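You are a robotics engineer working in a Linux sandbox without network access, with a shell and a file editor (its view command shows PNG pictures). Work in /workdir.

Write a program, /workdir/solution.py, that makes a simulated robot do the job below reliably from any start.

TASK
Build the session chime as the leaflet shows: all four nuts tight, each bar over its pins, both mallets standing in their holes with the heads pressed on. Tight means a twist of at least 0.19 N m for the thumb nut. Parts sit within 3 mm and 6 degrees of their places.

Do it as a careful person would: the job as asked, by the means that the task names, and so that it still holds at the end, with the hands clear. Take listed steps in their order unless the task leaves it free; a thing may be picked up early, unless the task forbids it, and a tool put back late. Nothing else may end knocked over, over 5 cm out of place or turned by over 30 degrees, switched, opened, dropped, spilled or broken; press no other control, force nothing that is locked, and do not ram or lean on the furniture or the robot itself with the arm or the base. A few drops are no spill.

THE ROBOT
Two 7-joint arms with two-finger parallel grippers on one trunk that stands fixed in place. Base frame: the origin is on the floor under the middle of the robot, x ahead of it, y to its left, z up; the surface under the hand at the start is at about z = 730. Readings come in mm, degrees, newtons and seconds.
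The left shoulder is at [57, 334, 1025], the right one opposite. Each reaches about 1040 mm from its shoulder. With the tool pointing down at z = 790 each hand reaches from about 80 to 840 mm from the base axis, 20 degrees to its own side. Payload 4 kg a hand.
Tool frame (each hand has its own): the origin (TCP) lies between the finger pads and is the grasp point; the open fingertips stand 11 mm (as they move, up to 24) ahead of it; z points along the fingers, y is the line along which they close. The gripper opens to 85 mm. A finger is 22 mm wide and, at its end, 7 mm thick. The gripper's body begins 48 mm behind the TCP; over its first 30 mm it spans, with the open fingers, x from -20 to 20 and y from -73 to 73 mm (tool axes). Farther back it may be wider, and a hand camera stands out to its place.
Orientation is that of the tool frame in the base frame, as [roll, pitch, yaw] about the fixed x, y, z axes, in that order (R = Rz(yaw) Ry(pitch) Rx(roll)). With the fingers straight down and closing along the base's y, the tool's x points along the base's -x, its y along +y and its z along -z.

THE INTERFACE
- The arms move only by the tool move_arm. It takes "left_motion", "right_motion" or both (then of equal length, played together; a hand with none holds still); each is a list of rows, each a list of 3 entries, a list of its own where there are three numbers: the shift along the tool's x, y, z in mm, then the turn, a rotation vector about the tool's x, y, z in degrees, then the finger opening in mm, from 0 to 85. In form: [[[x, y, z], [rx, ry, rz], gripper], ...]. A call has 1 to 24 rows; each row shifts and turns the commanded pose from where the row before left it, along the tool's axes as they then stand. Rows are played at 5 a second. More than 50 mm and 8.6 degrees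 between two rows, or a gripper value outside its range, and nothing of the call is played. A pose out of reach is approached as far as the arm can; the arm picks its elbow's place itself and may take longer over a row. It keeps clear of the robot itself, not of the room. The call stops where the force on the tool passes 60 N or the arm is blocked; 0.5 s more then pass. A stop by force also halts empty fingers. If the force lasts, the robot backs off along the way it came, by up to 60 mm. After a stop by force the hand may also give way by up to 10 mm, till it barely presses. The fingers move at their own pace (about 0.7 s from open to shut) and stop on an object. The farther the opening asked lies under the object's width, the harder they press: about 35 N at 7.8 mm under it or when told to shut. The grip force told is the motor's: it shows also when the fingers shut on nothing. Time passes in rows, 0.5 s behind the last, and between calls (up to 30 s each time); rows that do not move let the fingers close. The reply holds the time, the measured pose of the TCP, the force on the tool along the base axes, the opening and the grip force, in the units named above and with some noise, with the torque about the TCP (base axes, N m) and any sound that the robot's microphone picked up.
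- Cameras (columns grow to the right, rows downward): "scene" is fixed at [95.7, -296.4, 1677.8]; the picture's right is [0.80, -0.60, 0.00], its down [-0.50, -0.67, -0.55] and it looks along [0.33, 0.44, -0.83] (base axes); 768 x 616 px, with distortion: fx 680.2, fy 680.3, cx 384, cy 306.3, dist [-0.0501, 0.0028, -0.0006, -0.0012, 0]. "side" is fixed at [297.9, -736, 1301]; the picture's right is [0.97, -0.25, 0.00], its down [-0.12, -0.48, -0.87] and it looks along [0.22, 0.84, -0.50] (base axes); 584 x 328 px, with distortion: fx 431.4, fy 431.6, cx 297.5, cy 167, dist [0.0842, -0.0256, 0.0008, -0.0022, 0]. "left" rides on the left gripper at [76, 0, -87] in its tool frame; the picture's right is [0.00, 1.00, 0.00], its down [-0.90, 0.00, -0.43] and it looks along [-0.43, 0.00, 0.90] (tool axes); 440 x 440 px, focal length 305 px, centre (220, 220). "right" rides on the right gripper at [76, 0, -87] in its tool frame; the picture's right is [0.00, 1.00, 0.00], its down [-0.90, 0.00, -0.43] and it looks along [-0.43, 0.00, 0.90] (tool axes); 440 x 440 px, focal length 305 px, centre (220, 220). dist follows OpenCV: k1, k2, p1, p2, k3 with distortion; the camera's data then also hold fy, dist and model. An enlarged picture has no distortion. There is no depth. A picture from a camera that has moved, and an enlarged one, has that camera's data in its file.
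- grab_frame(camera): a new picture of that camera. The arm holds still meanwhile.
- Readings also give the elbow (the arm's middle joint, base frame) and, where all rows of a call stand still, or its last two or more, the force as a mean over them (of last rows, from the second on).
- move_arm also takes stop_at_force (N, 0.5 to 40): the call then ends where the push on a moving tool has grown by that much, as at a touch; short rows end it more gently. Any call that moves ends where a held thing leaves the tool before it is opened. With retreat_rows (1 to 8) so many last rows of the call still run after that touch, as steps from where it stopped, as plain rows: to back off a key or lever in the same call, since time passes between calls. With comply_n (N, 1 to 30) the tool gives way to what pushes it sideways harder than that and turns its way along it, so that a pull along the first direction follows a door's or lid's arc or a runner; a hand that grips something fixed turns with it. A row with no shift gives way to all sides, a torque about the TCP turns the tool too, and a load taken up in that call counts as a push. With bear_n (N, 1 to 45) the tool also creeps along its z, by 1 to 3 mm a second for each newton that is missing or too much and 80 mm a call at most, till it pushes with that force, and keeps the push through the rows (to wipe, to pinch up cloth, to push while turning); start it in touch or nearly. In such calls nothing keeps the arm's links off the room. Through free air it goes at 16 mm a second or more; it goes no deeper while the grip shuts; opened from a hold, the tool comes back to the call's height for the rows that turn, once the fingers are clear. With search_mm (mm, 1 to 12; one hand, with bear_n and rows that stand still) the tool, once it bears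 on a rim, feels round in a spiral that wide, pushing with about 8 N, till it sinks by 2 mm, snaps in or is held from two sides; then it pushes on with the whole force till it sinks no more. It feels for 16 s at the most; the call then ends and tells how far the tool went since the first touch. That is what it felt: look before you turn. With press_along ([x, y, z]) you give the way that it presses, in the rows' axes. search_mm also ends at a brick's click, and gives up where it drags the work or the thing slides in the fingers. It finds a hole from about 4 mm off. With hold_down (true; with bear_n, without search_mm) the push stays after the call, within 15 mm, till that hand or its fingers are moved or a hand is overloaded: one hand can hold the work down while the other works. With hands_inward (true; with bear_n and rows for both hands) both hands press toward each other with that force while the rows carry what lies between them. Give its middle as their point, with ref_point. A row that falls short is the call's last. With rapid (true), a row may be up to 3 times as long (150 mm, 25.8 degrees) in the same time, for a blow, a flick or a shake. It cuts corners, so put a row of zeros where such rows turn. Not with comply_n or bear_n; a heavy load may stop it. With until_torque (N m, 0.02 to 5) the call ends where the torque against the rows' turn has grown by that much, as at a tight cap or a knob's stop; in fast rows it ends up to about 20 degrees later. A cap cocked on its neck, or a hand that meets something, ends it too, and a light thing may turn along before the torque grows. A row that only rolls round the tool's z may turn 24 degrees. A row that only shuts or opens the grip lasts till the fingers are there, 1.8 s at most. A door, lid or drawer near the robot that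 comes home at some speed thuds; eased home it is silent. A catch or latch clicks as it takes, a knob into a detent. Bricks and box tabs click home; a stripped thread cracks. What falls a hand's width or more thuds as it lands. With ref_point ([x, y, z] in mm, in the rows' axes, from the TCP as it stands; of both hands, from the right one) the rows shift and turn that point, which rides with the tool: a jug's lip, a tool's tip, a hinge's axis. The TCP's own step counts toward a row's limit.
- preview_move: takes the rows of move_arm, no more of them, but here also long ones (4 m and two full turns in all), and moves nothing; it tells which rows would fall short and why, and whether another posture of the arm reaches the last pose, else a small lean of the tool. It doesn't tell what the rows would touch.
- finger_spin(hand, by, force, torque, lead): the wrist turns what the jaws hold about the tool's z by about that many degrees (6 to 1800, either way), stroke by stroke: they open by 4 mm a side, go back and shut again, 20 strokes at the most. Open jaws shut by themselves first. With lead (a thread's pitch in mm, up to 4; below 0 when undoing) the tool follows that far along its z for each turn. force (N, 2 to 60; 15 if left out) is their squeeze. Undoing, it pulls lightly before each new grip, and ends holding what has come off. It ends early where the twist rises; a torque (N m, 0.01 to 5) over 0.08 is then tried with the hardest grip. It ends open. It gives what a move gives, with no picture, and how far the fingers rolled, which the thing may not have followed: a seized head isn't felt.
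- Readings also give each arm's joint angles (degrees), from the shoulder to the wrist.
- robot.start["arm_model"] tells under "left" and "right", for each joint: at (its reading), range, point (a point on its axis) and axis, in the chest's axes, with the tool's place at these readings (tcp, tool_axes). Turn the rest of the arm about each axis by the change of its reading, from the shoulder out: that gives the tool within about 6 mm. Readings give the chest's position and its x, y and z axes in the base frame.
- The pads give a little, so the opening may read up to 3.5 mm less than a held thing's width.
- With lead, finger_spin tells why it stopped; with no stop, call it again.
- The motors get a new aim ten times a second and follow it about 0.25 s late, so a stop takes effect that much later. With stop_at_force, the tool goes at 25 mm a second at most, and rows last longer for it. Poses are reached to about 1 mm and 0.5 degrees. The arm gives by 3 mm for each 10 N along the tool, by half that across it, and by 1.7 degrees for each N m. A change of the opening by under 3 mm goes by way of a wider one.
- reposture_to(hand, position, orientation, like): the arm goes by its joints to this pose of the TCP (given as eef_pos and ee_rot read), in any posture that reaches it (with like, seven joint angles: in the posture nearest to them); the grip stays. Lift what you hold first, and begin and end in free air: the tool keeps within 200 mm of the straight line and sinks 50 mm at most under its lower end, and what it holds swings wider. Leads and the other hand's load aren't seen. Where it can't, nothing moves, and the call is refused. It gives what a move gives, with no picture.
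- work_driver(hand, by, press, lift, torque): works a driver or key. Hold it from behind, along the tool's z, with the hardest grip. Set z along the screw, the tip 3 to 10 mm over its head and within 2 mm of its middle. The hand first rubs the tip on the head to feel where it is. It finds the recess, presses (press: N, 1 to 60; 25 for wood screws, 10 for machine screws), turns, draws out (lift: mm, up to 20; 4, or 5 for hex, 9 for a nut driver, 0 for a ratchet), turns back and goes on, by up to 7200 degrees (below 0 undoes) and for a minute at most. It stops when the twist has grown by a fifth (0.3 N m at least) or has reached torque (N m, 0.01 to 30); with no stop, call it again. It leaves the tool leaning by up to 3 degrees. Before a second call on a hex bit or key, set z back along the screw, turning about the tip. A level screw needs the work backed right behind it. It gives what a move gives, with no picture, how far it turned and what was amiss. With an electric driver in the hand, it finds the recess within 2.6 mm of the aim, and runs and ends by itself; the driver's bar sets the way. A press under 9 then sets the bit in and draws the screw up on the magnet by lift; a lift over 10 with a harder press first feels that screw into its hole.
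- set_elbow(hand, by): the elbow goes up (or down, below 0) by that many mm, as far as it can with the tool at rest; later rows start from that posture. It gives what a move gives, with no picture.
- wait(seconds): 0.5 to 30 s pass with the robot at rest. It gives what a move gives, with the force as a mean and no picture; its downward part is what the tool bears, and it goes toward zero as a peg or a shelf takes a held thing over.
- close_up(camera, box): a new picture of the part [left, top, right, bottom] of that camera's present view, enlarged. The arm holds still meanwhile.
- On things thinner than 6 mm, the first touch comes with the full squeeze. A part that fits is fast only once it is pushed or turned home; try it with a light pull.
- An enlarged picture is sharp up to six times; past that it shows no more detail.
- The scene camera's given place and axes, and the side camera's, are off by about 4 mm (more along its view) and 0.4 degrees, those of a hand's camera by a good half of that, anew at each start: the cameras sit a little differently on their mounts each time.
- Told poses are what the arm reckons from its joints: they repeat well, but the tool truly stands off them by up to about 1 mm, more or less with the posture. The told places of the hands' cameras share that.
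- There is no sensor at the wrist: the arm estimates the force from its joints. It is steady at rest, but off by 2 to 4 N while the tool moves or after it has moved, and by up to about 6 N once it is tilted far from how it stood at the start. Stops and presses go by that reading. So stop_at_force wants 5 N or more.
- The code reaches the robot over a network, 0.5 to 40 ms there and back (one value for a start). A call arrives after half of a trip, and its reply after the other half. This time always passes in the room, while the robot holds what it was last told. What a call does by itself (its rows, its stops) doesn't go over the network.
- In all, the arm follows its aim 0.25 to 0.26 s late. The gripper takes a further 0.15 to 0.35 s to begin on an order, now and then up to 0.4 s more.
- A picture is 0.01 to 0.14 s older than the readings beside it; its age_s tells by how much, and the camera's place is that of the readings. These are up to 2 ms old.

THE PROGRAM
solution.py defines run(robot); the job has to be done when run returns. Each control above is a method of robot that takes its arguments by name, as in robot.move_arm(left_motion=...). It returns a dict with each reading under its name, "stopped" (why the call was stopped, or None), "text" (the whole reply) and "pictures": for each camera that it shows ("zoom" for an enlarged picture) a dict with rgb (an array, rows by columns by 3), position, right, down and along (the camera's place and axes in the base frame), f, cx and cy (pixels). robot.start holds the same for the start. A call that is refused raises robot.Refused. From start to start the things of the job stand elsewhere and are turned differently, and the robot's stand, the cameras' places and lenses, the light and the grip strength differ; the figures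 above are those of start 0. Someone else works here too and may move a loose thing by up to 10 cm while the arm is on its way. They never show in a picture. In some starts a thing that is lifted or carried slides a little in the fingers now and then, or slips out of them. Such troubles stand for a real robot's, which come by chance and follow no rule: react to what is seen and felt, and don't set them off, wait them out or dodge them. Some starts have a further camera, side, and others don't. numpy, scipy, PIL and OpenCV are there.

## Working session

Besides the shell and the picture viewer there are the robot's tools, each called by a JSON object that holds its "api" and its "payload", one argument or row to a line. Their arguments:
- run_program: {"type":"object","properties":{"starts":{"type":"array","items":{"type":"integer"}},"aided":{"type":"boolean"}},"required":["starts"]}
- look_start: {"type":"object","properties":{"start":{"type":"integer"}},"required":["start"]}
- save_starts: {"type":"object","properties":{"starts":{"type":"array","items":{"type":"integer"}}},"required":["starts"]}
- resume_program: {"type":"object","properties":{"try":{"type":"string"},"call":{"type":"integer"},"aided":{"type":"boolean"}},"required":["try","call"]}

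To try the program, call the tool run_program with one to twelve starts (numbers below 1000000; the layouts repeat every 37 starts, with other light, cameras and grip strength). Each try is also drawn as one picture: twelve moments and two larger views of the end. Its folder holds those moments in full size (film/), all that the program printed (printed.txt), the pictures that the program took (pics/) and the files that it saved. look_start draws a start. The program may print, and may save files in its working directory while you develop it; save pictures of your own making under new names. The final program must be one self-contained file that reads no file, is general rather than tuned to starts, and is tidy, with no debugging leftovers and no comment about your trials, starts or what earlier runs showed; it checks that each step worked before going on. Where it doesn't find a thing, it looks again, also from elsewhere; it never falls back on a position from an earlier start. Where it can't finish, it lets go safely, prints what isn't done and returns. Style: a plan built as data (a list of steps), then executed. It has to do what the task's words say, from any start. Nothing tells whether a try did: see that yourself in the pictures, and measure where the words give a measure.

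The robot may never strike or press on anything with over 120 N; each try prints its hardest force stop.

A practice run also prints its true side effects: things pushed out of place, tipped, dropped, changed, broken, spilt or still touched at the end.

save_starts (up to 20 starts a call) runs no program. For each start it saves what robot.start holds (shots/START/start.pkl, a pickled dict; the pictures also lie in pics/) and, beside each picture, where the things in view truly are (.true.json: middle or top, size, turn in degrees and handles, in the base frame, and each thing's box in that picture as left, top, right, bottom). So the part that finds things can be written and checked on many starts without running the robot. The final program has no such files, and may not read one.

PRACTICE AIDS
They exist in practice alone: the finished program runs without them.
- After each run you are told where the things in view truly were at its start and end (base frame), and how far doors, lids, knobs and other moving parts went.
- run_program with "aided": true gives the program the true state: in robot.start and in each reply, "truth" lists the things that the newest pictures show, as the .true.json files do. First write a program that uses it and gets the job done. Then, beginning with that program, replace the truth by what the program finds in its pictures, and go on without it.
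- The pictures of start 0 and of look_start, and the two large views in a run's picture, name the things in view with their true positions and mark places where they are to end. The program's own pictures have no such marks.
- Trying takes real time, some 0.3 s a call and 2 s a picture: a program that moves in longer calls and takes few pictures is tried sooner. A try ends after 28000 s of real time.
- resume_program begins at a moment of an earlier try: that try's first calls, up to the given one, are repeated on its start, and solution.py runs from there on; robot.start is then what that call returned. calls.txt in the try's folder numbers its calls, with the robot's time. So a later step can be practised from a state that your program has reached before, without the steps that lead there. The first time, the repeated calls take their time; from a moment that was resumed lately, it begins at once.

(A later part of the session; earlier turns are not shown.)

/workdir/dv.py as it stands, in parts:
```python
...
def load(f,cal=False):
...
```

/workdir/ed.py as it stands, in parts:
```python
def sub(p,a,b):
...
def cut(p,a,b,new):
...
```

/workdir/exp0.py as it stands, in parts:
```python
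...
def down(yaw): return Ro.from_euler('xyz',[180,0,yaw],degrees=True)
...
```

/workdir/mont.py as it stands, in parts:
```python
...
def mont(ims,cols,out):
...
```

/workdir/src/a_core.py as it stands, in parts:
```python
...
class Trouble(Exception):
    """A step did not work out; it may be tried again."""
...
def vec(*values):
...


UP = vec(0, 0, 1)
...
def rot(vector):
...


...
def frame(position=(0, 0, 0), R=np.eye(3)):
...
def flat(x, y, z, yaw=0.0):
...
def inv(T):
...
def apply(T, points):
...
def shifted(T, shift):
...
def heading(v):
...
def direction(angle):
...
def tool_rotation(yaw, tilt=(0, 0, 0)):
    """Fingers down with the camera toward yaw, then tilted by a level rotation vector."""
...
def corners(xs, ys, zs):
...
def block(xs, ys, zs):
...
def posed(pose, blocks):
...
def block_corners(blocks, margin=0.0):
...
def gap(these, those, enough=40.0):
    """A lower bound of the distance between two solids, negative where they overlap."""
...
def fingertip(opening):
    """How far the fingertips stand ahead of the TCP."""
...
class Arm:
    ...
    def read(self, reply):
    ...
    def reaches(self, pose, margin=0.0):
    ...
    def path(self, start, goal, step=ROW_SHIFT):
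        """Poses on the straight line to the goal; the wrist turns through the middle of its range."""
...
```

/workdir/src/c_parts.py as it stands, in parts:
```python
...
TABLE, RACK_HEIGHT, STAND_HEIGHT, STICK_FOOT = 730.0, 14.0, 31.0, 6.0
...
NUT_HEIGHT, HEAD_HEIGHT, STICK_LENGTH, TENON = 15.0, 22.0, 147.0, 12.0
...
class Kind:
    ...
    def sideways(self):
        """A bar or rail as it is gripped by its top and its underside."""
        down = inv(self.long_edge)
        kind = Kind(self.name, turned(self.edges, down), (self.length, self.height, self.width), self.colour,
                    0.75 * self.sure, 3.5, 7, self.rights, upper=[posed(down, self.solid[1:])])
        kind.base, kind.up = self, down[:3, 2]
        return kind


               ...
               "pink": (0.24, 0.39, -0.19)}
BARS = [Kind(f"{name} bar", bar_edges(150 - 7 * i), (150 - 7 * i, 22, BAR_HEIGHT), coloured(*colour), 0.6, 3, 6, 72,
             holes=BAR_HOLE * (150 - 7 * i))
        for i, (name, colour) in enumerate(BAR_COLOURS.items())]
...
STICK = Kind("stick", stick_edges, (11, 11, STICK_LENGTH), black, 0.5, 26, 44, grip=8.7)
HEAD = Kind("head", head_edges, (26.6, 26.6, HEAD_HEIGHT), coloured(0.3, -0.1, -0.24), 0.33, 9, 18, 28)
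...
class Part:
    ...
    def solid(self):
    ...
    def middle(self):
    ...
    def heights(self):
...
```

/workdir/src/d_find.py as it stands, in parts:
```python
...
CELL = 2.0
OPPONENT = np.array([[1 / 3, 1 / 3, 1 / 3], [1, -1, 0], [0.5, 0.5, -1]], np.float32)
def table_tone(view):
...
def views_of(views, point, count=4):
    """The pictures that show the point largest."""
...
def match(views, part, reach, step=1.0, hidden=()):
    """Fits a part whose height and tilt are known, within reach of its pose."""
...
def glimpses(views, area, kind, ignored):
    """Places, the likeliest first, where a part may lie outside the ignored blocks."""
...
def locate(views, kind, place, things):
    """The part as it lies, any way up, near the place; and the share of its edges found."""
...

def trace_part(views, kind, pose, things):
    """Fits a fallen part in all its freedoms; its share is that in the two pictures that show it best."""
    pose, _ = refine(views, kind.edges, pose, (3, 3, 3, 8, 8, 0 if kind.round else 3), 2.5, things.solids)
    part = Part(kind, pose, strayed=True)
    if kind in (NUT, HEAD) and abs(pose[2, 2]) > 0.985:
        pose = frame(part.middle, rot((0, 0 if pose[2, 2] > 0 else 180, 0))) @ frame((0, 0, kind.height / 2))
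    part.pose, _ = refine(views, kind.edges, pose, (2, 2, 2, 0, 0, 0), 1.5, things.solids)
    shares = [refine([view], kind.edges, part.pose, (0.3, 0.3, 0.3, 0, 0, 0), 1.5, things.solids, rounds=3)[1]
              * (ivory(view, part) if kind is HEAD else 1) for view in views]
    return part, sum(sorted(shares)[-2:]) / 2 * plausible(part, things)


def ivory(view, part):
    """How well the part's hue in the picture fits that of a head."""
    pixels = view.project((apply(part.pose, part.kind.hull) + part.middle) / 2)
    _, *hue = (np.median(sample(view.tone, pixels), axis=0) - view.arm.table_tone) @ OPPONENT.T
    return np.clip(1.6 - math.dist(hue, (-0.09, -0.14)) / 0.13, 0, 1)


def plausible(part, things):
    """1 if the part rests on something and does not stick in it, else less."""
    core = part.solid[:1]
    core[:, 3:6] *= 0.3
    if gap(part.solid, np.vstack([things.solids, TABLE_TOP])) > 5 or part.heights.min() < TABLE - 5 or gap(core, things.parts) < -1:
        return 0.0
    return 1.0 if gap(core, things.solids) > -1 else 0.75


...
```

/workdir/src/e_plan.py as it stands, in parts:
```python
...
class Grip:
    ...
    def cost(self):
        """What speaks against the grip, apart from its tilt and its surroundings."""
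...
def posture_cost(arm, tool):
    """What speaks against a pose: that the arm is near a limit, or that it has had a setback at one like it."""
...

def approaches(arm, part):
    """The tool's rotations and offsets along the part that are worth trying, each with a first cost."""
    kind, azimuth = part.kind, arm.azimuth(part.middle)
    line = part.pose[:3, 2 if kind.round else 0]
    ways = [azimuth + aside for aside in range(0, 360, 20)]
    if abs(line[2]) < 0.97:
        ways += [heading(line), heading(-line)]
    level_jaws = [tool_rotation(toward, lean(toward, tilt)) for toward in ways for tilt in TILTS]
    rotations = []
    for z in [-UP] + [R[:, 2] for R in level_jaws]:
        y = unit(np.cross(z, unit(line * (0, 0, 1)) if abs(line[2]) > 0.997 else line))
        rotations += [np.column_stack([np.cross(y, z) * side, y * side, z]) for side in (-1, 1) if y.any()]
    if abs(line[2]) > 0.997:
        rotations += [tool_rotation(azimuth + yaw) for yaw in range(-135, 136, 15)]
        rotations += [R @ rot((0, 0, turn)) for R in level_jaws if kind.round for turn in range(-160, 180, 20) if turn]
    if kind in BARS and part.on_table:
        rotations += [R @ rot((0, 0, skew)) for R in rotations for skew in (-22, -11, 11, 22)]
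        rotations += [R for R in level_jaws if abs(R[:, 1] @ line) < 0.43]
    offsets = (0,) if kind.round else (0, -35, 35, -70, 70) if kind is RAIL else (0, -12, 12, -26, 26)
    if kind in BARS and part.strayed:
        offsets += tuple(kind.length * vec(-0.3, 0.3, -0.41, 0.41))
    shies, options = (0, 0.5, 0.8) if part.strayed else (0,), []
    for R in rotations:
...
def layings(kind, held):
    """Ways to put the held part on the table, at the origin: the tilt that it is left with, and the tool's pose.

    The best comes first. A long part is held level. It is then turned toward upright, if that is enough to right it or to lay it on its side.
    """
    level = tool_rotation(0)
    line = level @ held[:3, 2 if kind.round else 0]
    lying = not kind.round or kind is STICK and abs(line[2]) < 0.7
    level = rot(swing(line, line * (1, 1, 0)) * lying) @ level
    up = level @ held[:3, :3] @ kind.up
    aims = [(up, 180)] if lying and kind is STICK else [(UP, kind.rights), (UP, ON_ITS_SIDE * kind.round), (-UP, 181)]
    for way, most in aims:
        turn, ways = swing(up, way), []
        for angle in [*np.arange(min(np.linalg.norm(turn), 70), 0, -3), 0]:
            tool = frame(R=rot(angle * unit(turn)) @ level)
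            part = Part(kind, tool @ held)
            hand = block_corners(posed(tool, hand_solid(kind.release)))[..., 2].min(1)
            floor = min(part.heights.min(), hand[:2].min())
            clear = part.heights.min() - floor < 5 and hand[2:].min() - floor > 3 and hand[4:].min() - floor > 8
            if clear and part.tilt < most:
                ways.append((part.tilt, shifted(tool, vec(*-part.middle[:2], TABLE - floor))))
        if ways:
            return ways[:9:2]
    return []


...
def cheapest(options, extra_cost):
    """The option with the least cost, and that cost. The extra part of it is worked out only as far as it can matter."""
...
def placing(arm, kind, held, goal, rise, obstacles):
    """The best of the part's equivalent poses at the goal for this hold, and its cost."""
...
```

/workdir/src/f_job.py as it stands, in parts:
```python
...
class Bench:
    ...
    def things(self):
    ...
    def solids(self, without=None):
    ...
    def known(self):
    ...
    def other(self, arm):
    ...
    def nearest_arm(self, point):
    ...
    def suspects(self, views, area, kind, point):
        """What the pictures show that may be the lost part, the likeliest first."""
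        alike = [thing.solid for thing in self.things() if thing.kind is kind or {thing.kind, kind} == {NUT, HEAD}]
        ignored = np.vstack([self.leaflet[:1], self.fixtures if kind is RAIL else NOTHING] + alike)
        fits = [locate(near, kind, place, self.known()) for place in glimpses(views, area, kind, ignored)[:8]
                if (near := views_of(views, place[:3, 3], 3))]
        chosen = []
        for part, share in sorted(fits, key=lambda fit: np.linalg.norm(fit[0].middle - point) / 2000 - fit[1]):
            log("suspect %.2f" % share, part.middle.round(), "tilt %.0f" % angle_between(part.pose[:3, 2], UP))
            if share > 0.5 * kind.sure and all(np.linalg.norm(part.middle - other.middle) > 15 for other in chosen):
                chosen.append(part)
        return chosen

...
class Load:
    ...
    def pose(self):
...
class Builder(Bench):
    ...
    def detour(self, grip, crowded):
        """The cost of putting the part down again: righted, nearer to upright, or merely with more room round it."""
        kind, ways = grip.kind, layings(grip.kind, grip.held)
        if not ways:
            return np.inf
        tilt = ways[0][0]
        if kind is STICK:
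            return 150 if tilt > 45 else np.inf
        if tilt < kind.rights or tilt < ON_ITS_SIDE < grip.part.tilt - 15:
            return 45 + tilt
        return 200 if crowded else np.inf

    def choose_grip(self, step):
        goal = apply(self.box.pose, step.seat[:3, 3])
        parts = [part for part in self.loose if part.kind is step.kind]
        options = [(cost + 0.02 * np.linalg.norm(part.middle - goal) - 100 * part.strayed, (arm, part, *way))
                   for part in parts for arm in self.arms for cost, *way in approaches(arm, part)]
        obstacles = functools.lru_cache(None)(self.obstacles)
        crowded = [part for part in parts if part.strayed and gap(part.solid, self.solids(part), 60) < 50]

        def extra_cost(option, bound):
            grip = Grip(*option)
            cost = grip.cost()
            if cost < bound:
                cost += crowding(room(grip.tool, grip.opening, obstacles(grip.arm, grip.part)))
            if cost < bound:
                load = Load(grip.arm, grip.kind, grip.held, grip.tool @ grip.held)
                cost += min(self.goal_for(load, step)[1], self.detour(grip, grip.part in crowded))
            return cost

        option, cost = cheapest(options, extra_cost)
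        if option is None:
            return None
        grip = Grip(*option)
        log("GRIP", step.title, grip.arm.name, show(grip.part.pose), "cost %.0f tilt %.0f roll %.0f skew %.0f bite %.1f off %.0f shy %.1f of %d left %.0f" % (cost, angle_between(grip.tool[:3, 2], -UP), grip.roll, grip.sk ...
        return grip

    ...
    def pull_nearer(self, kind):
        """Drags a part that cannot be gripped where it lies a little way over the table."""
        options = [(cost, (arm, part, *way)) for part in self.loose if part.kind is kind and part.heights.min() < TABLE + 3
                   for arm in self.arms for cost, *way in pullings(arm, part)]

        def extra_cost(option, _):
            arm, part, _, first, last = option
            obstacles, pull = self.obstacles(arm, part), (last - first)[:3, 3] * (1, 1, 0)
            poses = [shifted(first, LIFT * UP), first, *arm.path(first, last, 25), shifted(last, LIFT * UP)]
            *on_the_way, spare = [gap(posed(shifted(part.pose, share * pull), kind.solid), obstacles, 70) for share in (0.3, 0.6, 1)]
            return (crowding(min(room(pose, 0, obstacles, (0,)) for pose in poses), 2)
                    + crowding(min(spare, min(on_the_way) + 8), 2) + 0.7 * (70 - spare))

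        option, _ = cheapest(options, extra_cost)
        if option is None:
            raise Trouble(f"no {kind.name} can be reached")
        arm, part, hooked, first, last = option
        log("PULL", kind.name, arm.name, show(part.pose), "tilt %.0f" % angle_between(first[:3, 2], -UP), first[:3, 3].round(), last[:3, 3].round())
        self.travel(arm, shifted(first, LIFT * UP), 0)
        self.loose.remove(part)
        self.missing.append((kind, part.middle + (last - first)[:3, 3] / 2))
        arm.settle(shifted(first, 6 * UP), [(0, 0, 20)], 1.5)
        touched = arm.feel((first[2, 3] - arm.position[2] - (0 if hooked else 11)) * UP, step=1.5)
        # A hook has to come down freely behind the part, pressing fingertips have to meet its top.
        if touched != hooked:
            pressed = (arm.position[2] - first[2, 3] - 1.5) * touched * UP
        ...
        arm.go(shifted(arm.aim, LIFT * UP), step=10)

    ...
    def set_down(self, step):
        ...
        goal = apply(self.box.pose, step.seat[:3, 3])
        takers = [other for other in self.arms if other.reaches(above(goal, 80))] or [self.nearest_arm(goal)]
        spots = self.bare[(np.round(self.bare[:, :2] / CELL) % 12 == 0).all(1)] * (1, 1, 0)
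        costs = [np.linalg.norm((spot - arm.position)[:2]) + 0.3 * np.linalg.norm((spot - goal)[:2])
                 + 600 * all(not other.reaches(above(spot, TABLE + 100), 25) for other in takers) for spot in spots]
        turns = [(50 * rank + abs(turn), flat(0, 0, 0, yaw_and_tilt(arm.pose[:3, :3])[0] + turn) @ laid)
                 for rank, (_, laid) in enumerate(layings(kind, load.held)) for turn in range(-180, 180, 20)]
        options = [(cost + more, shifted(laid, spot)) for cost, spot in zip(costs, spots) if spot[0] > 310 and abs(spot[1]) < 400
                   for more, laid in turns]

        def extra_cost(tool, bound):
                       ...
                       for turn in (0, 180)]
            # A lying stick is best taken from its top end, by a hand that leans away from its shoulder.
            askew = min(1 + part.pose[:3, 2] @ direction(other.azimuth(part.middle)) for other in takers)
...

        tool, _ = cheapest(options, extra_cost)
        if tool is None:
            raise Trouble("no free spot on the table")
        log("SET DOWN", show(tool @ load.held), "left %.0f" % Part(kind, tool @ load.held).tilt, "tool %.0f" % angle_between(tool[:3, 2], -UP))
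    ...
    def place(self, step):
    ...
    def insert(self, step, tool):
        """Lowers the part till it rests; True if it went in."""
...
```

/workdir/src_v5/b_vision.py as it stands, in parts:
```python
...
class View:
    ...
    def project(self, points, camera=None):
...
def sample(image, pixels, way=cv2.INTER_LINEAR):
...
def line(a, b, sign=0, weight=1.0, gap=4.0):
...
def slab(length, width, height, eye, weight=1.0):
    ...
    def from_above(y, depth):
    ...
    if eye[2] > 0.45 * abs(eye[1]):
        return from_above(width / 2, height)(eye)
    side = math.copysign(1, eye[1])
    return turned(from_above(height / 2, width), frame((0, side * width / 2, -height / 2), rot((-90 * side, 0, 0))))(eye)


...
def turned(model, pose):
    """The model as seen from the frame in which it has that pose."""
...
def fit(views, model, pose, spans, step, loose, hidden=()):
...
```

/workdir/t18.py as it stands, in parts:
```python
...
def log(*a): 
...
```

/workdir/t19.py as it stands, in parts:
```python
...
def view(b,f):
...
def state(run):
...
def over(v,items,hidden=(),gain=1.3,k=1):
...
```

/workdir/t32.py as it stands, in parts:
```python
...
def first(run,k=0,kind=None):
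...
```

```bash
cd /workdir; python3 dg.py 024 40,43,44,50,53 False 1300
```

```text
40 3 #147 DROP nut [649,28,842] tilt 1 | #161 LOC 0.75 [639 54 746] tilt 180 | #161 !no nut can be reached | RESULT nut False
43 1 #100 DROP nut [453,20,839] tilt 1 | #116 LOC 0.62 [467 -38 734] tilt 180 | #126 LOC 0.11 [ 580 -216 749] tilt 0 | #156 LOC 0.65 [467 -38 734] tilt 180 | GRIP r cost 58 tilt 40 bite 4.8 left 79 | s0.83 | s0.91 | s0.89 | #167 !the fingers did not close on the part | #183 LOC 0.66 [477 -43 734] tilt 180 | GRIP r cost 115 tilt 0 bite 6.0 left 180 | s0.62 | s0.74 | s0.72 | h0.86 | #194 SET ([312,-96,730] left 180 tool 1 | #214 LOC 0.62 [310 -98 734] tilt 180 | #223 LOC 0.00 [428 -94 745] tilt 41 | #236 LOC 0.24 [378 87 746] tilt 100 | #262 LOC 0.62 [310 -98 734] tilt 180 | GRIP r cost 52 tilt 40 bite 5.2 left 79 | s0.90 | s0.88 | h0.95 | #273 SET ([355,198,744] left 92 tool 49 | #296 LOC 0.84 [357 192 742] tilt 90 | GRIP l cost -22 tilt 34 bite 6.8 left 9 | s0.87 | s0.85 | s0.79 | h0.97 | #311 SET ([358,-265,748] left 15 tool 54 | GRIP r cost 56 tilt 0 bite 10.0 left 0 | s0.92 | s0.91 | s0.95 | h0.95 | #337 SET ([360,-264,745] left 0 tool 0 | GRIP r cost 56 tilt 0 bite 10.0 left 0 | s0.94 | s0.93 | s0.95 | h0.95 | #355 SET ([360,-264,745] left 0 tool 1 | GRIP r cost 56 tilt 0 bite 10.0 left 0 | s0.95 | s0.93 | s0.96 | h0.94 | #371 SET ([360,-264,745] left 0 tool 1 | RESULT nut False
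43 2 #394 DROP blue bar [604,389,820] tilt 0 | #409 LOC 0.88 [607. 389 747. ] tilt 1 | #409 !no blue bar can be reached | RESULT bar False
44 4 #380 DROP purple bar [492,110,822] tilt 1 | #394 LOC 0.95 [429 83 732] tilt 1 | GRIP l cost 117 tilt 0 bite 4.6 left 180 | s0.68 | s0.06 | #402 !the purple bar is not where it was | #417 LOC 0.96 [395 15 732] tilt 1 | GRIP r cost 108 tilt 0 bite 4.3 left 180 | s0.60 | s0.46 | s0.38 | #431 !the purple bar is not where it was | #451 LOC 0.96 [395 15 732] tilt 0 | GRIP r cost 117 tilt 0 bite 4.1 left 180 | s0.68 | s0.61 | s0.51 | h0.68 | #466 SET ([336,24,730] left 180 tool 2 | #491 LOC 0.92 [335 24 732] tilt 1 | #491 PULL | #497 !the purple bar had to be pulled into reach | #511 LOC 0.91 [333. 32 732] tilt 1 | #511 PULL | #517 !the purple bar had to be pulled into reach | #531 LOC 0.92 [328 45 732] tilt 1 | #531 PULL | #540 !the purple bar had to be pulled into reach | #559 LOC 0.93 [324 36 732] tilt 1 | #559 PULL | #568 !the purple bar had to be pulled into reach | RESULT bar False
50 0 #84 DROP nut [569,-214,831] tilt 46 | #99 LOC 0.89 [ 585 -245 741] tilt 90 | GRIP r cost -17 tilt 5 bite 10.0 left 27 | s0.91 | s0.92 | s0.89 | h0.95 | #110 SET ([309,338,746] left 28 tool 61 | #150 LOC 0.92 [315 332 737] tilt 0 | GRIP l cost -41 tilt 5 bite 10.0 left 0 | s0.89 | s0.90 | s0.92 | h0.89 | #164 SET ([336,264,745] left 0 tool 5 | GRIP l cost 57 tilt 5 bite 10.0 left 0 | s0.86 | s0.90 | s0.91 | h0.91 | #183 SET ([336,264,745] left 0 tool 5 | GRIP l cost 57 tilt 5 bite 10.0 left 0 | s0.86 | s0.90 | h0.91 | #199 SET ([336,264,745] left 0 tool 5 | GRIP l cost 57 tilt 5 bite 10.0 left 0 | s0.88 | s0.91 | s0.90 | h0.90 | #218 SET ([336,264,745] left 0 tool 5 | GRIP l cost 57 tilt 5 bite 10.0 left 0 | s0.86 | s0.90 | h0.93 | #234 SET ([336,264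,745] left 0 tool 5 | GRIP l cost 57 tilt 5 bite 10.0 left 0 | s0.90 | s0.91 | h0.91 | #250 SET ([336,264,745] left 0 tool 5 | RESULT nut False
50 8 #811 DROP stick [671,-243,987] tilt 5 | #824 LOC 0.59 [559 -25 738] tilt 92 | #862 LOC 0.25 [562 200. 796] tilt 42 | #871 LOC 0.10 [583 205 736] tilt 89 | #871 !no stick can be reached | RESULT stick False
53 0 #67 DROP nut [629,-82,809] tilt 25 | #81 LOC 0.86 [622 -84 741] tilt 90 | #81 !no nut can be reached | RESULT nut False
```

```bash
cd /workdir && ./lg 024_start50 811 871 150 | grep -v "^  " | head -40; cat t41.py; cat t32.py; cat t46.py
```

```text
DROP stick [671,-243,987] tilt 5
suspect 0.61 [561. -36. 746.] tilt 84
suspect 0.41 [ 715. -490.  749.] tilt 78
suspect 0.24 [ 708. -257.  792.] tilt 65
suspect 0.00 [ 753. -266.  750.] tilt 102
suspect 0.00 [701. -59. 724.] tilt 105
suspect 0.00 [706. -44. 751.] tilt 79
suspect 0.00 [706. -44. 751.] tilt 97
suspect 0.00 [709. -25. 743.] tilt 90
LOCATE stick 0.59 ([556,47,735],[-72,70,69]) middle [559.4 -25.7 738] tilt 92
suspect 0.37 [ 714. -488.  751.] tilt 78
suspect 0.44 [574. 199. 806.] tilt 56
suspect 0.24 [ 708. -258.  790.] tilt 65
suspect 0.37 [583. 205. 739.] tilt 88
suspect 0.00 [ 753. -266.  750.] tilt 102
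suspect 0.00 [ 719. -481.  820.] tilt 5
suspect 0.00 [428.  85. 734.] tilt 95
suspect 0.00 [428.  86. 737.] tilt 85
LOCATE stick 0.25 ([610,189,851],[4,41,-11]) middle [562.5 200.  796] tilt 42
LOCATE stick 0.10 ([510,211,738],[-123,4,126]) middle [583.3 205.8 736] tilt 89
NOTE mallet stick 2: no stick can be reached
NOTE mallet stick 2: no stick can be reached
NOTE mallet stick 2: no stick can be reached
NOTE mallet stick 2: no stick can be reached
NOTE mallet stick 2: no stick can be reached
NOTE mallet stick 2: no stick can be reached
NOTE mallet stick 2: no stick can be reached
RESULT stick False
from t32 import *
import re
def located(run,n):
    k=0
    for l in open(f'/workdir/runs/{run}/log.txt'):
        m=re.match(r'\s+#(\d+) ',l)
        if m:k=int(m.group(1))
        if l.startswith('LOCATE') and k>=n-4:
            p,r=eval(l[l.index('(['):l.index('])')+2]);return frame(p,rot(r))
def panel(run,n,size=300):
    n=min((int(f[-8:-4]) for f in glob.glob(f'/workdir/runs/{run}/l*.pkl')),key=lambda k:abs(k-n))
    vs,kind,place,hid=loc(run,n);p=located(run,n)
    return [cv2.resize(over(v,[(kind.edges,p)],hid,gain=1.2),(size,size),interpolation=cv2.INTER_AREA) for v in (vs+vs)[:3]]
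if __name__=='__main__':
    ims=[]
    for a in sys.argv[1:]:
        r,s,n=a.split(':');ims+=panel(f'{r}_start{s}',int(n))
    mont(ims,6,'/workdir/v/a.png')
from t19 import *
def loc(run,n,b=None):
    b=b or state(run);d=pickle.load(open(f'/workdir/runs/{run}/l{n:04d}.pkl','rb'))
    fs=[f for f in sorted(glob.glob(f'/workdir/runs/{run}/v*_round.pkl')) if int(f[-14:-10])<=n][-d['n']:]
    for f in sorted(glob.glob(f"/workdir/runs/{run}/v*_survey.pkl"))[::-1]: v=view(b,f);v.arm.table_tone=table_tone(v)
    return [view(b,f) for f in fs],K[d['kind']],d['place'],d['hidden']
def first(run,k=0,kind=None):
    ns=[int(f[-8:-4]) for f in sorted(glob.glob(f'/workdir/runs/{run}/l*.pkl')) if kind is None or pickle.load(open(f,'rb'))['kind']==kind]
    return ns[k]
if __name__=='__main__':
    ims=[]
    for run,k in (('021_start3',0),('021_start7',1),('021_start16',0),('021_start18',0)):
        vs,kind,place,hid=loc(run,first(run,k));print(run,first(run,k),show(place))
        ims+=[over(v,[],k=1.0,gain=1.2) for v in vs]
    mont(ims,3,'/workdir/v/a.png')
from t41 import *
from multiprocessing import Pool
def one(a):
    run,n=a;vs,kind,place,hid=loc(run,n)
    if len(vs)<2: return None
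    p,s=locate(vs,kind,place,Things(hid,NOTHING));v=vs[1]
    im=cv2.resize(over(v,[(kind.edges,p.pose)],hid,gain=1.2),(150,150),interpolation=cv2.INTER_AREA)
    cv2.putText(im,'%.2f t%.0f'%(s,p.tilt),(2,14),0,.5,(255,255,0),1);cv2.putText(im,f'{run[9:]}:{n}',(2,146),0,.4,(255,255,255),1)
    return kind.name[-4:],s,im
A=[(f.split('/')[-2],int(f[-8:-4])) for f in sorted(glob.glob(f'/workdir/runs/{sys.argv[1]}_*/l*.pkl'))]
with Pool(2) as P: R=[r for r in P.map(one,A,1) if r]
R.sort(key=lambda r:(r[0],r[1]));mont([r[2] for r in R],12,'/workdir/v/a.png');print(len(R))
```

```bash
cd /workdir && cat > t54.py <<'EOF'
from t41 import *
run='024_start50';b=state(run)
fs=[f for f in sorted(glob.glob(f'/workdir/runs/{run}/v*_round.pkl')) if 811<int(f[-14:-10])<=824]
vs=[view(b,f) for f in fs];p=flat(663,-245,803+73.5)
mont([over(v,[(stick_edges,p)] if i<3 else [],gain=1.2) for i,v in enumerate(vs)],3,'/workdir/v/a.png');print(len(vs))
EOF
python3 t54.py
```

```text
5
```

View /workdir/v/a.png

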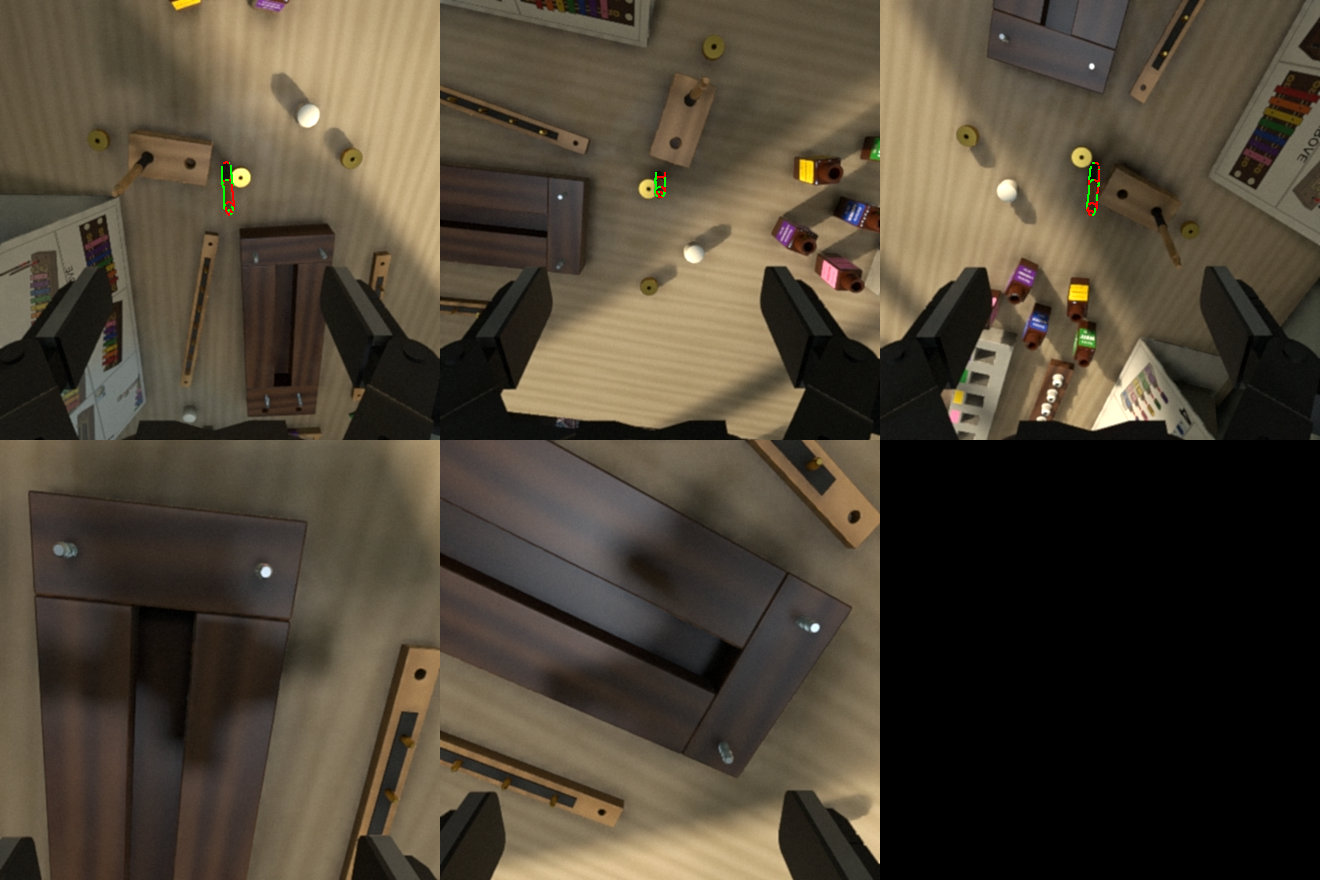

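```bash
cd /workdir && cat > /tmp/e4.py <<'EOF'
import sys; sys.path.insert(0,'/workdir')
from ed import *
# standing parts among the weaker glimpses
sub('f_job.py','''        fits = [locate(near, kind, place, self.known()) for place in glimpses(views, area, kind, ignored)[:8]
                if (near := views_of(views, place[:3, 3], 3))]
''','''        things = self.known()
        places = [(near, place) for place in glimpses(views, area, kind, ignored) if (near := views_of(views, place[:3, 3], 3))]
        fits = [locate(near, kind, place, things) for near, place in places[:8]]
        fits += [standing(near, kind, place, things) for near, place in places if kind.round]
''')
sub('f_job.py','''            log("suspect %.2f" % share''','''            if share > 0.2: log("suspect %.2f" % share''')
sub('d_find.py','''def trace_part(''','''def standing(views, kind, place, things):
    """The part as it would stand upright on whatever lies under the place, and the share of its edges found."""
    column = posed(flat(*place[:2, 3], TABLE), block((-1, 1), (-1, 1), (0, 60)))
    tops = [block_corners(solid)[..., 2].max() for solid in things.solids[:, None] if gap(column, solid) < 0]
    part = Part(kind, flat(*place[:2, 3], max([TABLE] + tops) + kind.height))
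    return trace_part(views, kind, match(views, part, 9, 1.5, things.solids)[0], things)


def trace_part(''')
sub('d_find.py','''              * (ivory(view, part) if kind is HEAD else 1) for view in views]''','''              * looks_right(view, part) for view in views]''')
cut('d_find.py','def ivory(','def plausible','''def looks_right(view, part):
    """How well the colours in the picture fit: a head is ivory, a stick's sleeve is darker than its shaft."""
    def colour(points):
        tones = sample(view.tone, view.project(apply(part.pose, points)))
        return (np.median(tones, axis=0) - view.arm.table_tone) @ OPPONENT.T

    if part.kind is HEAD:
        return np.clip(1.6 - math.dist(colour((HEAD.hull - HEAD_HEIGHT / 2 * UP) / 2)[1:], (-0.09, -0.14)) / 0.13, 0, 1)
    if part.kind is STICK:
        shaft, sleeve = (colour(np.outer(np.arange(top, top + 40, 2), -UP))[0] for top in (25, 80))
        return np.clip((shaft - sleeve) / 0.45, 0, 1)
    return 1.0


''')
# bars from underneath, end-over-end flips
sub('b_vision.py','''        return from_above(width / 2, height)(eye)
''','''        return from_above(width / 2, height)(eye)
    if -eye[2] - height > 0.45 * abs(eye[1]):
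        return turned(from_above(width / 2, height), frame((0, 0, -height), rot((180, 0, 0))))(eye)
''')
sub('e_plan.py','lying = not kind.round or kind is STICK and abs(line[2]) < 0.7','lying = kind is not kind.base or kind is STICK and abs(line[2]) < 0.7')
sub('e_plan.py','''    The best comes first. A long part is held level. It is then turned toward upright, if that is enough to right it or to lay it on its side.
''','''    The best comes first. A long part on its side is held level. The part is then turned toward upright,
    if that is enough to right it or to lay it on its side.
''')
# takers
sub('f_job.py','''        takers = [other for other in self.arms if other.reaches(above(goal, 80))] or [self.nearest_arm(goal)]
''','''        upright = inv(frame((0, 0, fingertip(kind.grip) - kind.depth), tool_rotation(0)))
        takers = [other for other in self.arms
                  if placing(other, kind, upright, self.box.pose @ step.seat, step.hover, obstacles)[0] is not None]
        takers = takers or [self.nearest_arm(goal)]
''')
sub('f_job.py','''                 + 600 * all(not other.reaches(above(spot, TABLE + 100), 25) for other in takers) for spot in spots]''',
'''                 + 400 * (np.linalg.norm((spot - load.origin[:3, 3])[:2]) < 60)
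                 + 600 * all(not handy(other, spot) for other in takers) for spot in spots]''')
sub('f_job.py','''        spots = self.bare[(np.round(self.bare[:, :2] / CELL) % 12 == 0).all(1)] * (1, 1, 0)
''','''        spots = self.bare[(np.round(self.bare[:, :2] / CELL) % 12 == 0).all(1)] * (1, 1, 0)
        spots = spots[(spots[:, 0] > 310) & (np.abs(spots[:, 1]) < 400)]
''')
sub('f_job.py','''for cost, spot in zip(costs, spots) if spot[0] > 310 and abs(spot[1]) < 400
                   for more, laid in turns]''','''for cost, spot in zip(costs, spots) for more, laid in turns]''')
sub('e_plan.py','''def approaches(arm, part):
    """The tool's rotations and offsets along the part that are worth trying, each with a first cost."""
''','''def handy(arm, spot):
    """Whether the arm can take a thing from anywhere near the spot with its fingers straight down."""
    azimuth = arm.azimuth(spot)
    return all(arm.reaches(frame((*(spot + out * direction(azimuth))[:2], TABLE + height), tool_rotation(azimuth)))
               for out in (-25, 25) for height in (20, 100))


def approaches(arm, part, slot):
    """The tool's rotations and offsets along the part that are worth trying, each with a first cost.

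    slot: the heading of the box's slot, into which a small part may have fallen.
    """
''')
sub('e_plan.py','''        rotations += [tool_rotation(azimuth + yaw) for yaw in range(-135, 136, 15)]
''','''        rotations += [tool_rotation(yaw) for yaw in (*(azimuth + np.arange(-135, 136, 15)), slot - 90, slot + 90)]
''')
sub('f_job.py','approaches(arm, part)]','approaches(arm, part, heading(self.box.pose[:, 0]))]')
# pulls from any support
sub('f_job.py','''if part.kind is kind and part.heights.min() < TABLE + 3
''','''if part.kind is kind and (part.strayed or part.on_table)
''')
sub('f_job.py','''[gap(posed(shifted(part.pose, share * pull), kind.solid), obstacles, 70) for share in (0.3, 0.6, 1)]''',
'''[gap(posed(shifted(part.pose, share * pull + 3 * UP), kind.solid), obstacles, 70)
                                  for share in (0.3, 0.6, 1)]''')
sub('f_job.py','Drags a part that cannot be gripped where it lies a little way over the table.','Drags a part that cannot be gripped where it lies a little way.')
EOF
python3 /tmp/e4.py; cat > t55.py <<'EOF'
from t41 import *
import t18,re
def overview(run,n0,k=3):
    b=state(run)
    for f in sorted(glob.glob(f"/workdir/runs/{run}/v*_survey.pkl"))[:8][::-1]: v=view(b,f);v.arm.table_tone=table_tone(v)
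    fs=[f for f in sorted(glob.glob(f'/workdir/runs/{run}/v*_round.pkl')) if n0<int(f[-14:-10])][:k]
    return b,[view(b,f) for f in fs]
if __name__=='__main__':
  for run in sorted(f.split('/')[-1] for f in glob.glob('/workdir/runs/02[34]_*')):
    n=0
    for l in open(f'/workdir/runs/{run}/log.txt'):
        m=re.match(r'\s+#(\d+) ',l)
        if m: n=int(m.group(1))
        if l.startswith('DROP stick'):
            pt=vec(*eval(l[11:l.index(']')+1]));b,vs=overview(run,n);st=[p for p in b.loose if p.kind is STICK]
            g=[np.array(eval(x[x.index('(['):x.index('])')+2])[0]) for x in open(f'/workdir/runs/{run}/log.txt') if x.startswith('GRIP mallet stick')][0]
            b.loose.remove(min(st,key=lambda p:np.linalg.norm(p.pose[:3,3]-g)));L=[];t18.log=lambda *a:L.append(a);t=time.time();pt[2]=TABLE
            b.suspects(vs,(pt[0]-260,pt[0]+260,pt[1]-260,pt[1]+260),STICK,pt)
            print(run,[(a[0][8:],a[1].astype(int).tolist(),a[2][5:]) for a in L[:4]],'%.0fs'%(time.time()-t),flush=True)
EOF
timeout 570 python3 t55.py
```

```text
023_start42 [('0.34', [670, -261, 743], '80'), ('0.25', [543, -193, 808], '9')] 34s
023_start47 [('0.79', [613, -170, 840], '0'), ('0.78', [613, -170, 840], '0'), ('0.78', [613, -170, 840], '0'), ('0.46', [573, -72, 741], '91')] 42s
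023_start51 [('0.72', [606, -369, 740], '89'), ('0.66', [608, -358, 766], '68'), ('0.56', [506, -137, 743], '97'), ('0.35', [500, -201, 792], '39')] 42s
023_start52 [('0.72', [495, -225, 734], '89'), ('0.22', [608, -416, 804], '1'), ('0.22', [695, -400, 805], '2'), ('0.24', [718, -437, 804], '0')] 35s
024_start40 [('0.87', [684, -87, 804], '0'), ('0.87', [684, -87, 804], '0'), ('0.87', [684, -87, 804], '0'), ('0.69', [684, -87, 799], '0')] 43s
024_start43 [('0.75', [572, -54, 773], '88'), ('0.38', [536, 40, 737], '95'), ('0.25', [596, -161, 763], '88'), ('0.23', [551, -25, 813], '1')] 36s
024_start44 [('0.78', [527, -260, 759], '70'), ('0.25', [564, -481, 801], '5'), ('0.22', [556, -465, 805], '1')] 45s
024_start46 [('0.88', [626, -185, 804], '0'), ('0.88', [626, -185, 804], '0'), ('0.88', [626, -185, 804], '0'), ('0.62', [522, -62, 736], '93')] 40s
024_start48 [('0.79', [259, -156, 735], '89'), ('0.24', [351, -36, 771], '111'), ('0.21', [317, -75, 755], '94'), ('0.21', [332, -38, 814], '1')] 37s
024_start49 [('0.87', [489, -138, 804], '0'), ('0.87', [489, -138, 804], '0')] 23s
024_start50 [('0.64', [663, -245, 807], '0'), ('0.64', [663, -245, 807], '0'), ('0.47', [564, -88, 750], '98'), ('0.35', [698, -426, 808], '1')] 36s
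024_start53 [('0.72', [558, -236, 736], '90'), ('0.57', [528, -74, 745], '93'), ('0.54', [565, -435, 792], '42'), ('0.26', [593, -220, 808], '1')] 43s
```

```bash
cd /workdir && cat > /tmp/e5.py <<'EOF'
import sys; sys.path.insert(0,'/workdir')
from ed import *
cut('f_job.py','''        things = self.known()
        places =''','''        chosen = []''','''        things, places = self.known(), glimpses(views, area, kind, ignored)
        fits = [locate(near, kind, place, things) for place in places[:8] if (near := views_of(views, place[:3, 3], 3))]
        if kind is STICK:
            # A standing stick hardly shows from above, so it is tried all round the point as well.
            places += [frame(point + shift) for shift in corners(*[range(-108, 109, 18)] * 2, (0,))]
        fits += standing(views, kind, places, things) if kind.round else []
''')
cut('d_find.py','def standing(','def trace_part(','''def standing(views, kind, places, things):
    """The best fits of the part as it would stand upright on whatever lies under each place."""
    tops, fits = block_corners(things.solids)[..., 2].max(1), []
    for place in places:
        point, near = vec(*place[:2, 3], TABLE), views_of(views, place[:3, 3], 3)
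        column = posed(frame(point), block((-1, 1), (-1, 1), (0, 60)))
        ground = max([TABLE] + [top for top, solid in zip(tops, things.solids) if gap(column, solid[None]) < 0])
        if near:
            fits.append((*match(near, Part(kind, flat(*point[:2], ground + kind.height)), 9, 1.5, things.solids), near))
    return [trace_part(near, kind, pose, things) for pose, _, near in sorted(fits, key=lambda fit: -fit[1])[:8]]


''')
EOF
python3 /tmp/e5.py; sed -i "s/02\[34\]_\*/'+sys.argv[1]+'/" t55.py; (timeout 570 python3 t55.py '023_start[45][27]' > /tmp/a.txt 2>&1 & timeout 570 python3 t55.py '024_start[45][09]' > /tmp/b.txt 2>&1; wait); cat /tmp/a.txt /tmp/b.txt; ls runs/023_start42 | grep -v pkl
```

```text
023_start42 [('0.38', [630, -299, 831], '2'), ('0.34', [670, -261, 743], '80'), ('0.25', [543, -193, 808], '9')] 76s
023_start47 [('0.79', [613, -170, 840], '0'), ('0.79', [613, -170, 840], '0'), ('0.78', [613, -170, 840], '0'), ('0.78', [613, -170, 840], '0')] 101s
023_start52 [('0.72', [495, -225, 734], '89'), ('0.22', [608, -416, 804], '1'), ('0.22', [695, -400, 805], '2'), ('0.24', [718, -437, 804], '0')] 89s
024_start40 [('0.87', [684, -87, 804], '0'), ('0.87', [684, -87, 804], '0'), ('0.87', [684, -87, 804], '0'), ('0.87', [684, -87, 804], '0')] 96s
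024_start49 [('0.87', [489, -138, 804], '0'), ('0.87', [489, -138, 804], '0'), ('0.87', [489, -138, 804], '0'), ('0.36', [497, -134, 804], '1')] 72s
024_start50 [('0.64', [663, -245, 807], '0'), ('0.64', [663, -245, 807], '0'), ('0.64', [663, -245, 807], '0'), ('0.56', [662, -245, 810], '0')] 87s
calls.txt
film
film.png
log.txt
pics
printed.txt
solution.py
```

```bash
cd /workdir && python3 - <<'EOF'
s=open('t51.py').read()
s=s.replace("        if gap(p.solid,b.solids())>15: break","        if k in BARS: t=180;p=Part(k,frame((*xy,TABLE),rot((0,0,yaw))@rot((180,0,0))),True)\n        if gap(p.solid,b.solids())>15: break")
s=s.replace("else: return out+['not righted']","else: p=Part(k,frame((*q.middle[:2],TABLE),rot((0,0,heading(q.pose[:,0])))@rot((180,0,0))),True)")
open('t51.py','w').write(s)
EOF
(timeout 570 python3 t51.py bar 14 2 > /tmp/a.txt 2>&1 &  (timeout 200 python3 t51.py nut 8 3;timeout 300 python3 t50.py 1 9 13 6 12 3) > /tmp/b.txt 2>&1; wait); cat /tmp/a.txt /tmp/b.txt | sed 's/ m16//g' | cut -c1-170
```

```text
1 red ba [620. 105.] yaw 91 t180 l c42 t40 | set t70 left 70 | l c-87 t0 | place t0 19s
6 orange [651. 206.] yaw 272 t180 NOGRIP 4s
10 red ba [492. 276.] yaw 293 t180 l c123 t0 | set t0 left 180 | l c43 t40 | set t70 left 70 | r c-85 t0 | place t0 22s
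4 yellow [553. 156.] yaw 286 t180 l c105 t0 | set t0 left 180 | l c59 t40 | set t70 left 70 | r c-88 t0 | place t0 30s
6 green  [835. 356.] yaw 176 t180 l c117 t17 | set t17 left 180 | l c47 t40 | set t70 left 70 | r c-81 t0 | place t0 22s
1 yellow [407. 376.] yaw 258 t180 l c60 t40 | set t70 left 70 | l c-87 t0 | place t0 11s
8 blue b [611. 254.] yaw 306 t180 l c106 t0 | set t0 left 180 | NOGRIP 18s
12 blue b [451. 212.] yaw 314 t180 l c105 t0 | set t0 left 180 | NOGRIP 24s
19 purple [353. 116.] yaw 25 t180 NOGRIP 12s
3 red ba [672. 370.] yaw 126 t180 NOGRIP 3s
1 red ba [564. 104.] yaw 95 t180 l c117 t0 | set t0 left 180 | l c42 t40 | set t70 left 70 | l c-86 t0 | place t0 31s
3 green  [749. 210.] yaw 94 t180 l c136 t0 | set t0 left 180 | l c40 t40 | set t70 left 70 | l c-77 t0 | place t0 27s
9 orange [657. 305.] yaw 153 t180 NOGRIP 2s
15 blue b [696.  72.] yaw 112 t180 l c112 t0 | set t0 left 180 | r c40 t40 | set t70 left 70 | l c-86 t0 | place t0 25s
8 nut [525.  29.] yaw 169 t180 l c47 t40 | set t55 left 85 | l c-35 t34 | set t56 left 0 | l c6 t0 | place t0 34s
13 nut [ 541. -201.] yaw 7 t90 r c-17 t22 | set t61 left 10 | l c6 t0 | place t0 3s
1 nut [ 831. -244.] yaw 347 t180 r c60 t34 | set t49 left 97 | r c-21 t5 | set t61 left 24 | l c-88 t0 | place t0 9s
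16 nut [402. -70.] yaw 10 t90 r c-32 t17 | set t55 left 18 | l c-89 t0 | place t0 8s
10 nut [502.  83.] yaw 149 t90 r c-31 t28 | set t48 left 15 | l c8 t0 | place t0 5s
0 nut [ 453. -153.] yaw 350 t90 r c-31 t17 | set t61 left 13 | r c9 t0 | place t0 6s
8 nut [647.  -0.] yaw 62 t180 l c51 t40 | set t61 left 79 | l c-32 t34 | set t59 left 0 | l c7 t0 | place t0 34s
8 nut [530. -81.] yaw 272 t90 l c-22 t22 | set t61 left 11 | l c10 t0 | place t0 7s
1 l10 l20 r16 r16 r7 r55D l24 l26 l23 l18 l16 l14 l18 r17 r16 r19 r17 14s
9 r13 l20 r51D r18 r7 r66D l16 l20 l21 l16 l16 l18 l57 r3 r4 r4 r5 17s
13 l10 r19 r53D r16 r9 r100D l24 l27 l24 l17 l23 l15 l14 r22 r19 l15 r21 22s
6 l15 l31 l9 l10 r5 r6 l15 l20 l20 l15 l15 l15 l10 r3 r3 r5 r9 10s
12 r20 r16 r13 r11 r16 r73D l15 l19 l19 l13 l20 l14 l15 r10 r9 r10 r11 10s
3 l22 l50 l6 l15 r53D r60D l15 l26 l20 l39 l15 l16 NONE:pink r3 r3 r5 r11 10s
```

```bash
cd /workdir && cat > /tmp/e6.py <<'EOF'
import sys; sys.path.insert(0,'/workdir')
from ed import *
sub('c_parts.py','0.6, 3, 6, 72,','0.6, 3, 6, 80,')
sub('c_parts.py','''        down = inv(self.long_edge)
''','''        down, rights = inv(self.long_edge), min(self.rights, math.degrees(math.atan2(self.width, self.height)) - 3)
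''')
sub('c_parts.py','3.5, 7, self.rights, upper','3.5, 7, rights, upper')
sub('f_job.py','return 200 if crowded else np.inf','return 200 if crowded or tilt > 150 else np.inf')
sub('f_job.py','righted, nearer to upright, or merely with more room round it.','righted, nearer to upright, or merely where it is easier to get at.')
cut('f_job.py','''            # A lying stick is best''','''        tool, _ = cheapest(options, extra_cost)
        if tool is None:
            raise Trouble("no free spot''','''            cost = 4 * posture_cost(arm, tool) + 15 * max(0, (32 if part.tilt < 17 else 60) - spare) + 15 * (24 - sum(regrips))
            if kind is STICK or kind in BARS and part.tilt > 150:
                # It will be taken by one end, with the hand leaning away from its shoulder.
                ends = [part.pose[:3, 2]] if kind is STICK else [part.pose[:3, 0], -part.pose[:3, 0]]
                cost += 2 * max(0, 600 - part.middle[0]) + 600 * min(1 + end @ direction(other.azimuth(part.middle))
                                                                     for end in ends for other in takers)
            return cost

''')
EOF
python3 /tmp/e6.py; (timeout 570 python3 t51.py bar 10 2 > /tmp/a.txt 2>&1 &  timeout 570 python3 t51.py bar 10 5 > /tmp/b.txt 2>&1; wait); cat /tmp/a.txt /tmp/b.txt | sed 's/ m16//g' | cut -c1-170
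```

```text
1 red ba [620. 105.] yaw 91 t180 l c42 t40 | set t70 left 70 | l c-87 t0 | place t0 20s
6 orange [651. 206.] yaw 272 t180 NOGRIP 4s
10 red ba [492. 276.] yaw 293 t180 r c79 t34 | set t70 left 76 | l c-95 t0 | place t0 7s
4 yellow [553. 156.] yaw 286 t180 l c43 t34 | set t70 left 76 | l c-82 t0 | place t0 19s
6 green  [835. 356.] yaw 176 t180 l c53 t34 | set t67 left 79 | l c-91 t0 | place t0 4s
1 yellow [407. 376.] yaw 258 t180 l c54 t34 | set t70 left 76 | l c-88 t0 | place t0 12s
8 blue b [611. 254.] yaw 306 t180 l c48 t34 | set t70 left 76 | l c-87 t0 | place t0 12s
12 blue b [451. 212.] yaw 314 t180 r c65 t40 | set t61 left 79 | l c-88 t0 | place t0 15s
19 purple [353. 116.] yaw 25 t180 l c107 t0 | set t0 left 180 | l c59 t40 | set t61 left 79 | r c-85 t5 | place t5 34s
3 red ba [672. 370.] yaw 126 t180 NOGRIP 2s
9 purple [521. 237.] yaw 176 t180 l c121 t0 | set t0 left 180 | l c46 t34 | set t70 left 76 | r c-93 t0 | place t0 24s
10 green  [687. 105.] yaw 266 t180 NOGRIP 4s
3 red ba [587. 309.] yaw 222 t180 r c73 t34 | set t70 left 76 m-16 | l c-95 t0 | place t0 4s
4 pink b [432. 150.] yaw 285 t180 l c104 t0 | set t0 left 180 | l c43 t34 | set t70 left 76 | l c-81 t0 | place t0 31s
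12 pink b [517. 195.] yaw 322 t180 l c106 t0 | set t0 left 180 | l c111 t0 | set t0 left 180 | l c112 t0 | set t0 left 180 | l c111 t0 | set t0 left 180 29s
13 red ba [643. -43.] yaw 353 t180 r c116 t0 | set t0 left 180 m7 | r c50 t34 | set t70 left 76 | l c-86 t0 | place t0 16s
6 blue b [671. 327.] yaw 302 t180 l c123 t0 | set t0 left 180 | l c51 t34 | set t70 left 76 | l c-90 t0 | place t0 21s
15 yellow [374. 318.] yaw 95 t180 l c43 t40 | set t64 left 76 | r c-88 t0 | place t0 12s
3 pink b [758. 110.] yaw 67 t180 l c132 t5 | set t5 left 180 | l c42 t40 | set t64 left 76 | r c-90 t0 | place t0 26s
8 yellow [344. 242.] yaw 58 t180 l c41 t40 | set t70 left 70 | l c-87 t0 | place t0 10s
```

```bash
cd /workdir && ./mk x_none && python3 -c "import ast;ast.parse(open('solution.py').read())"
```

```text
(no output)
```

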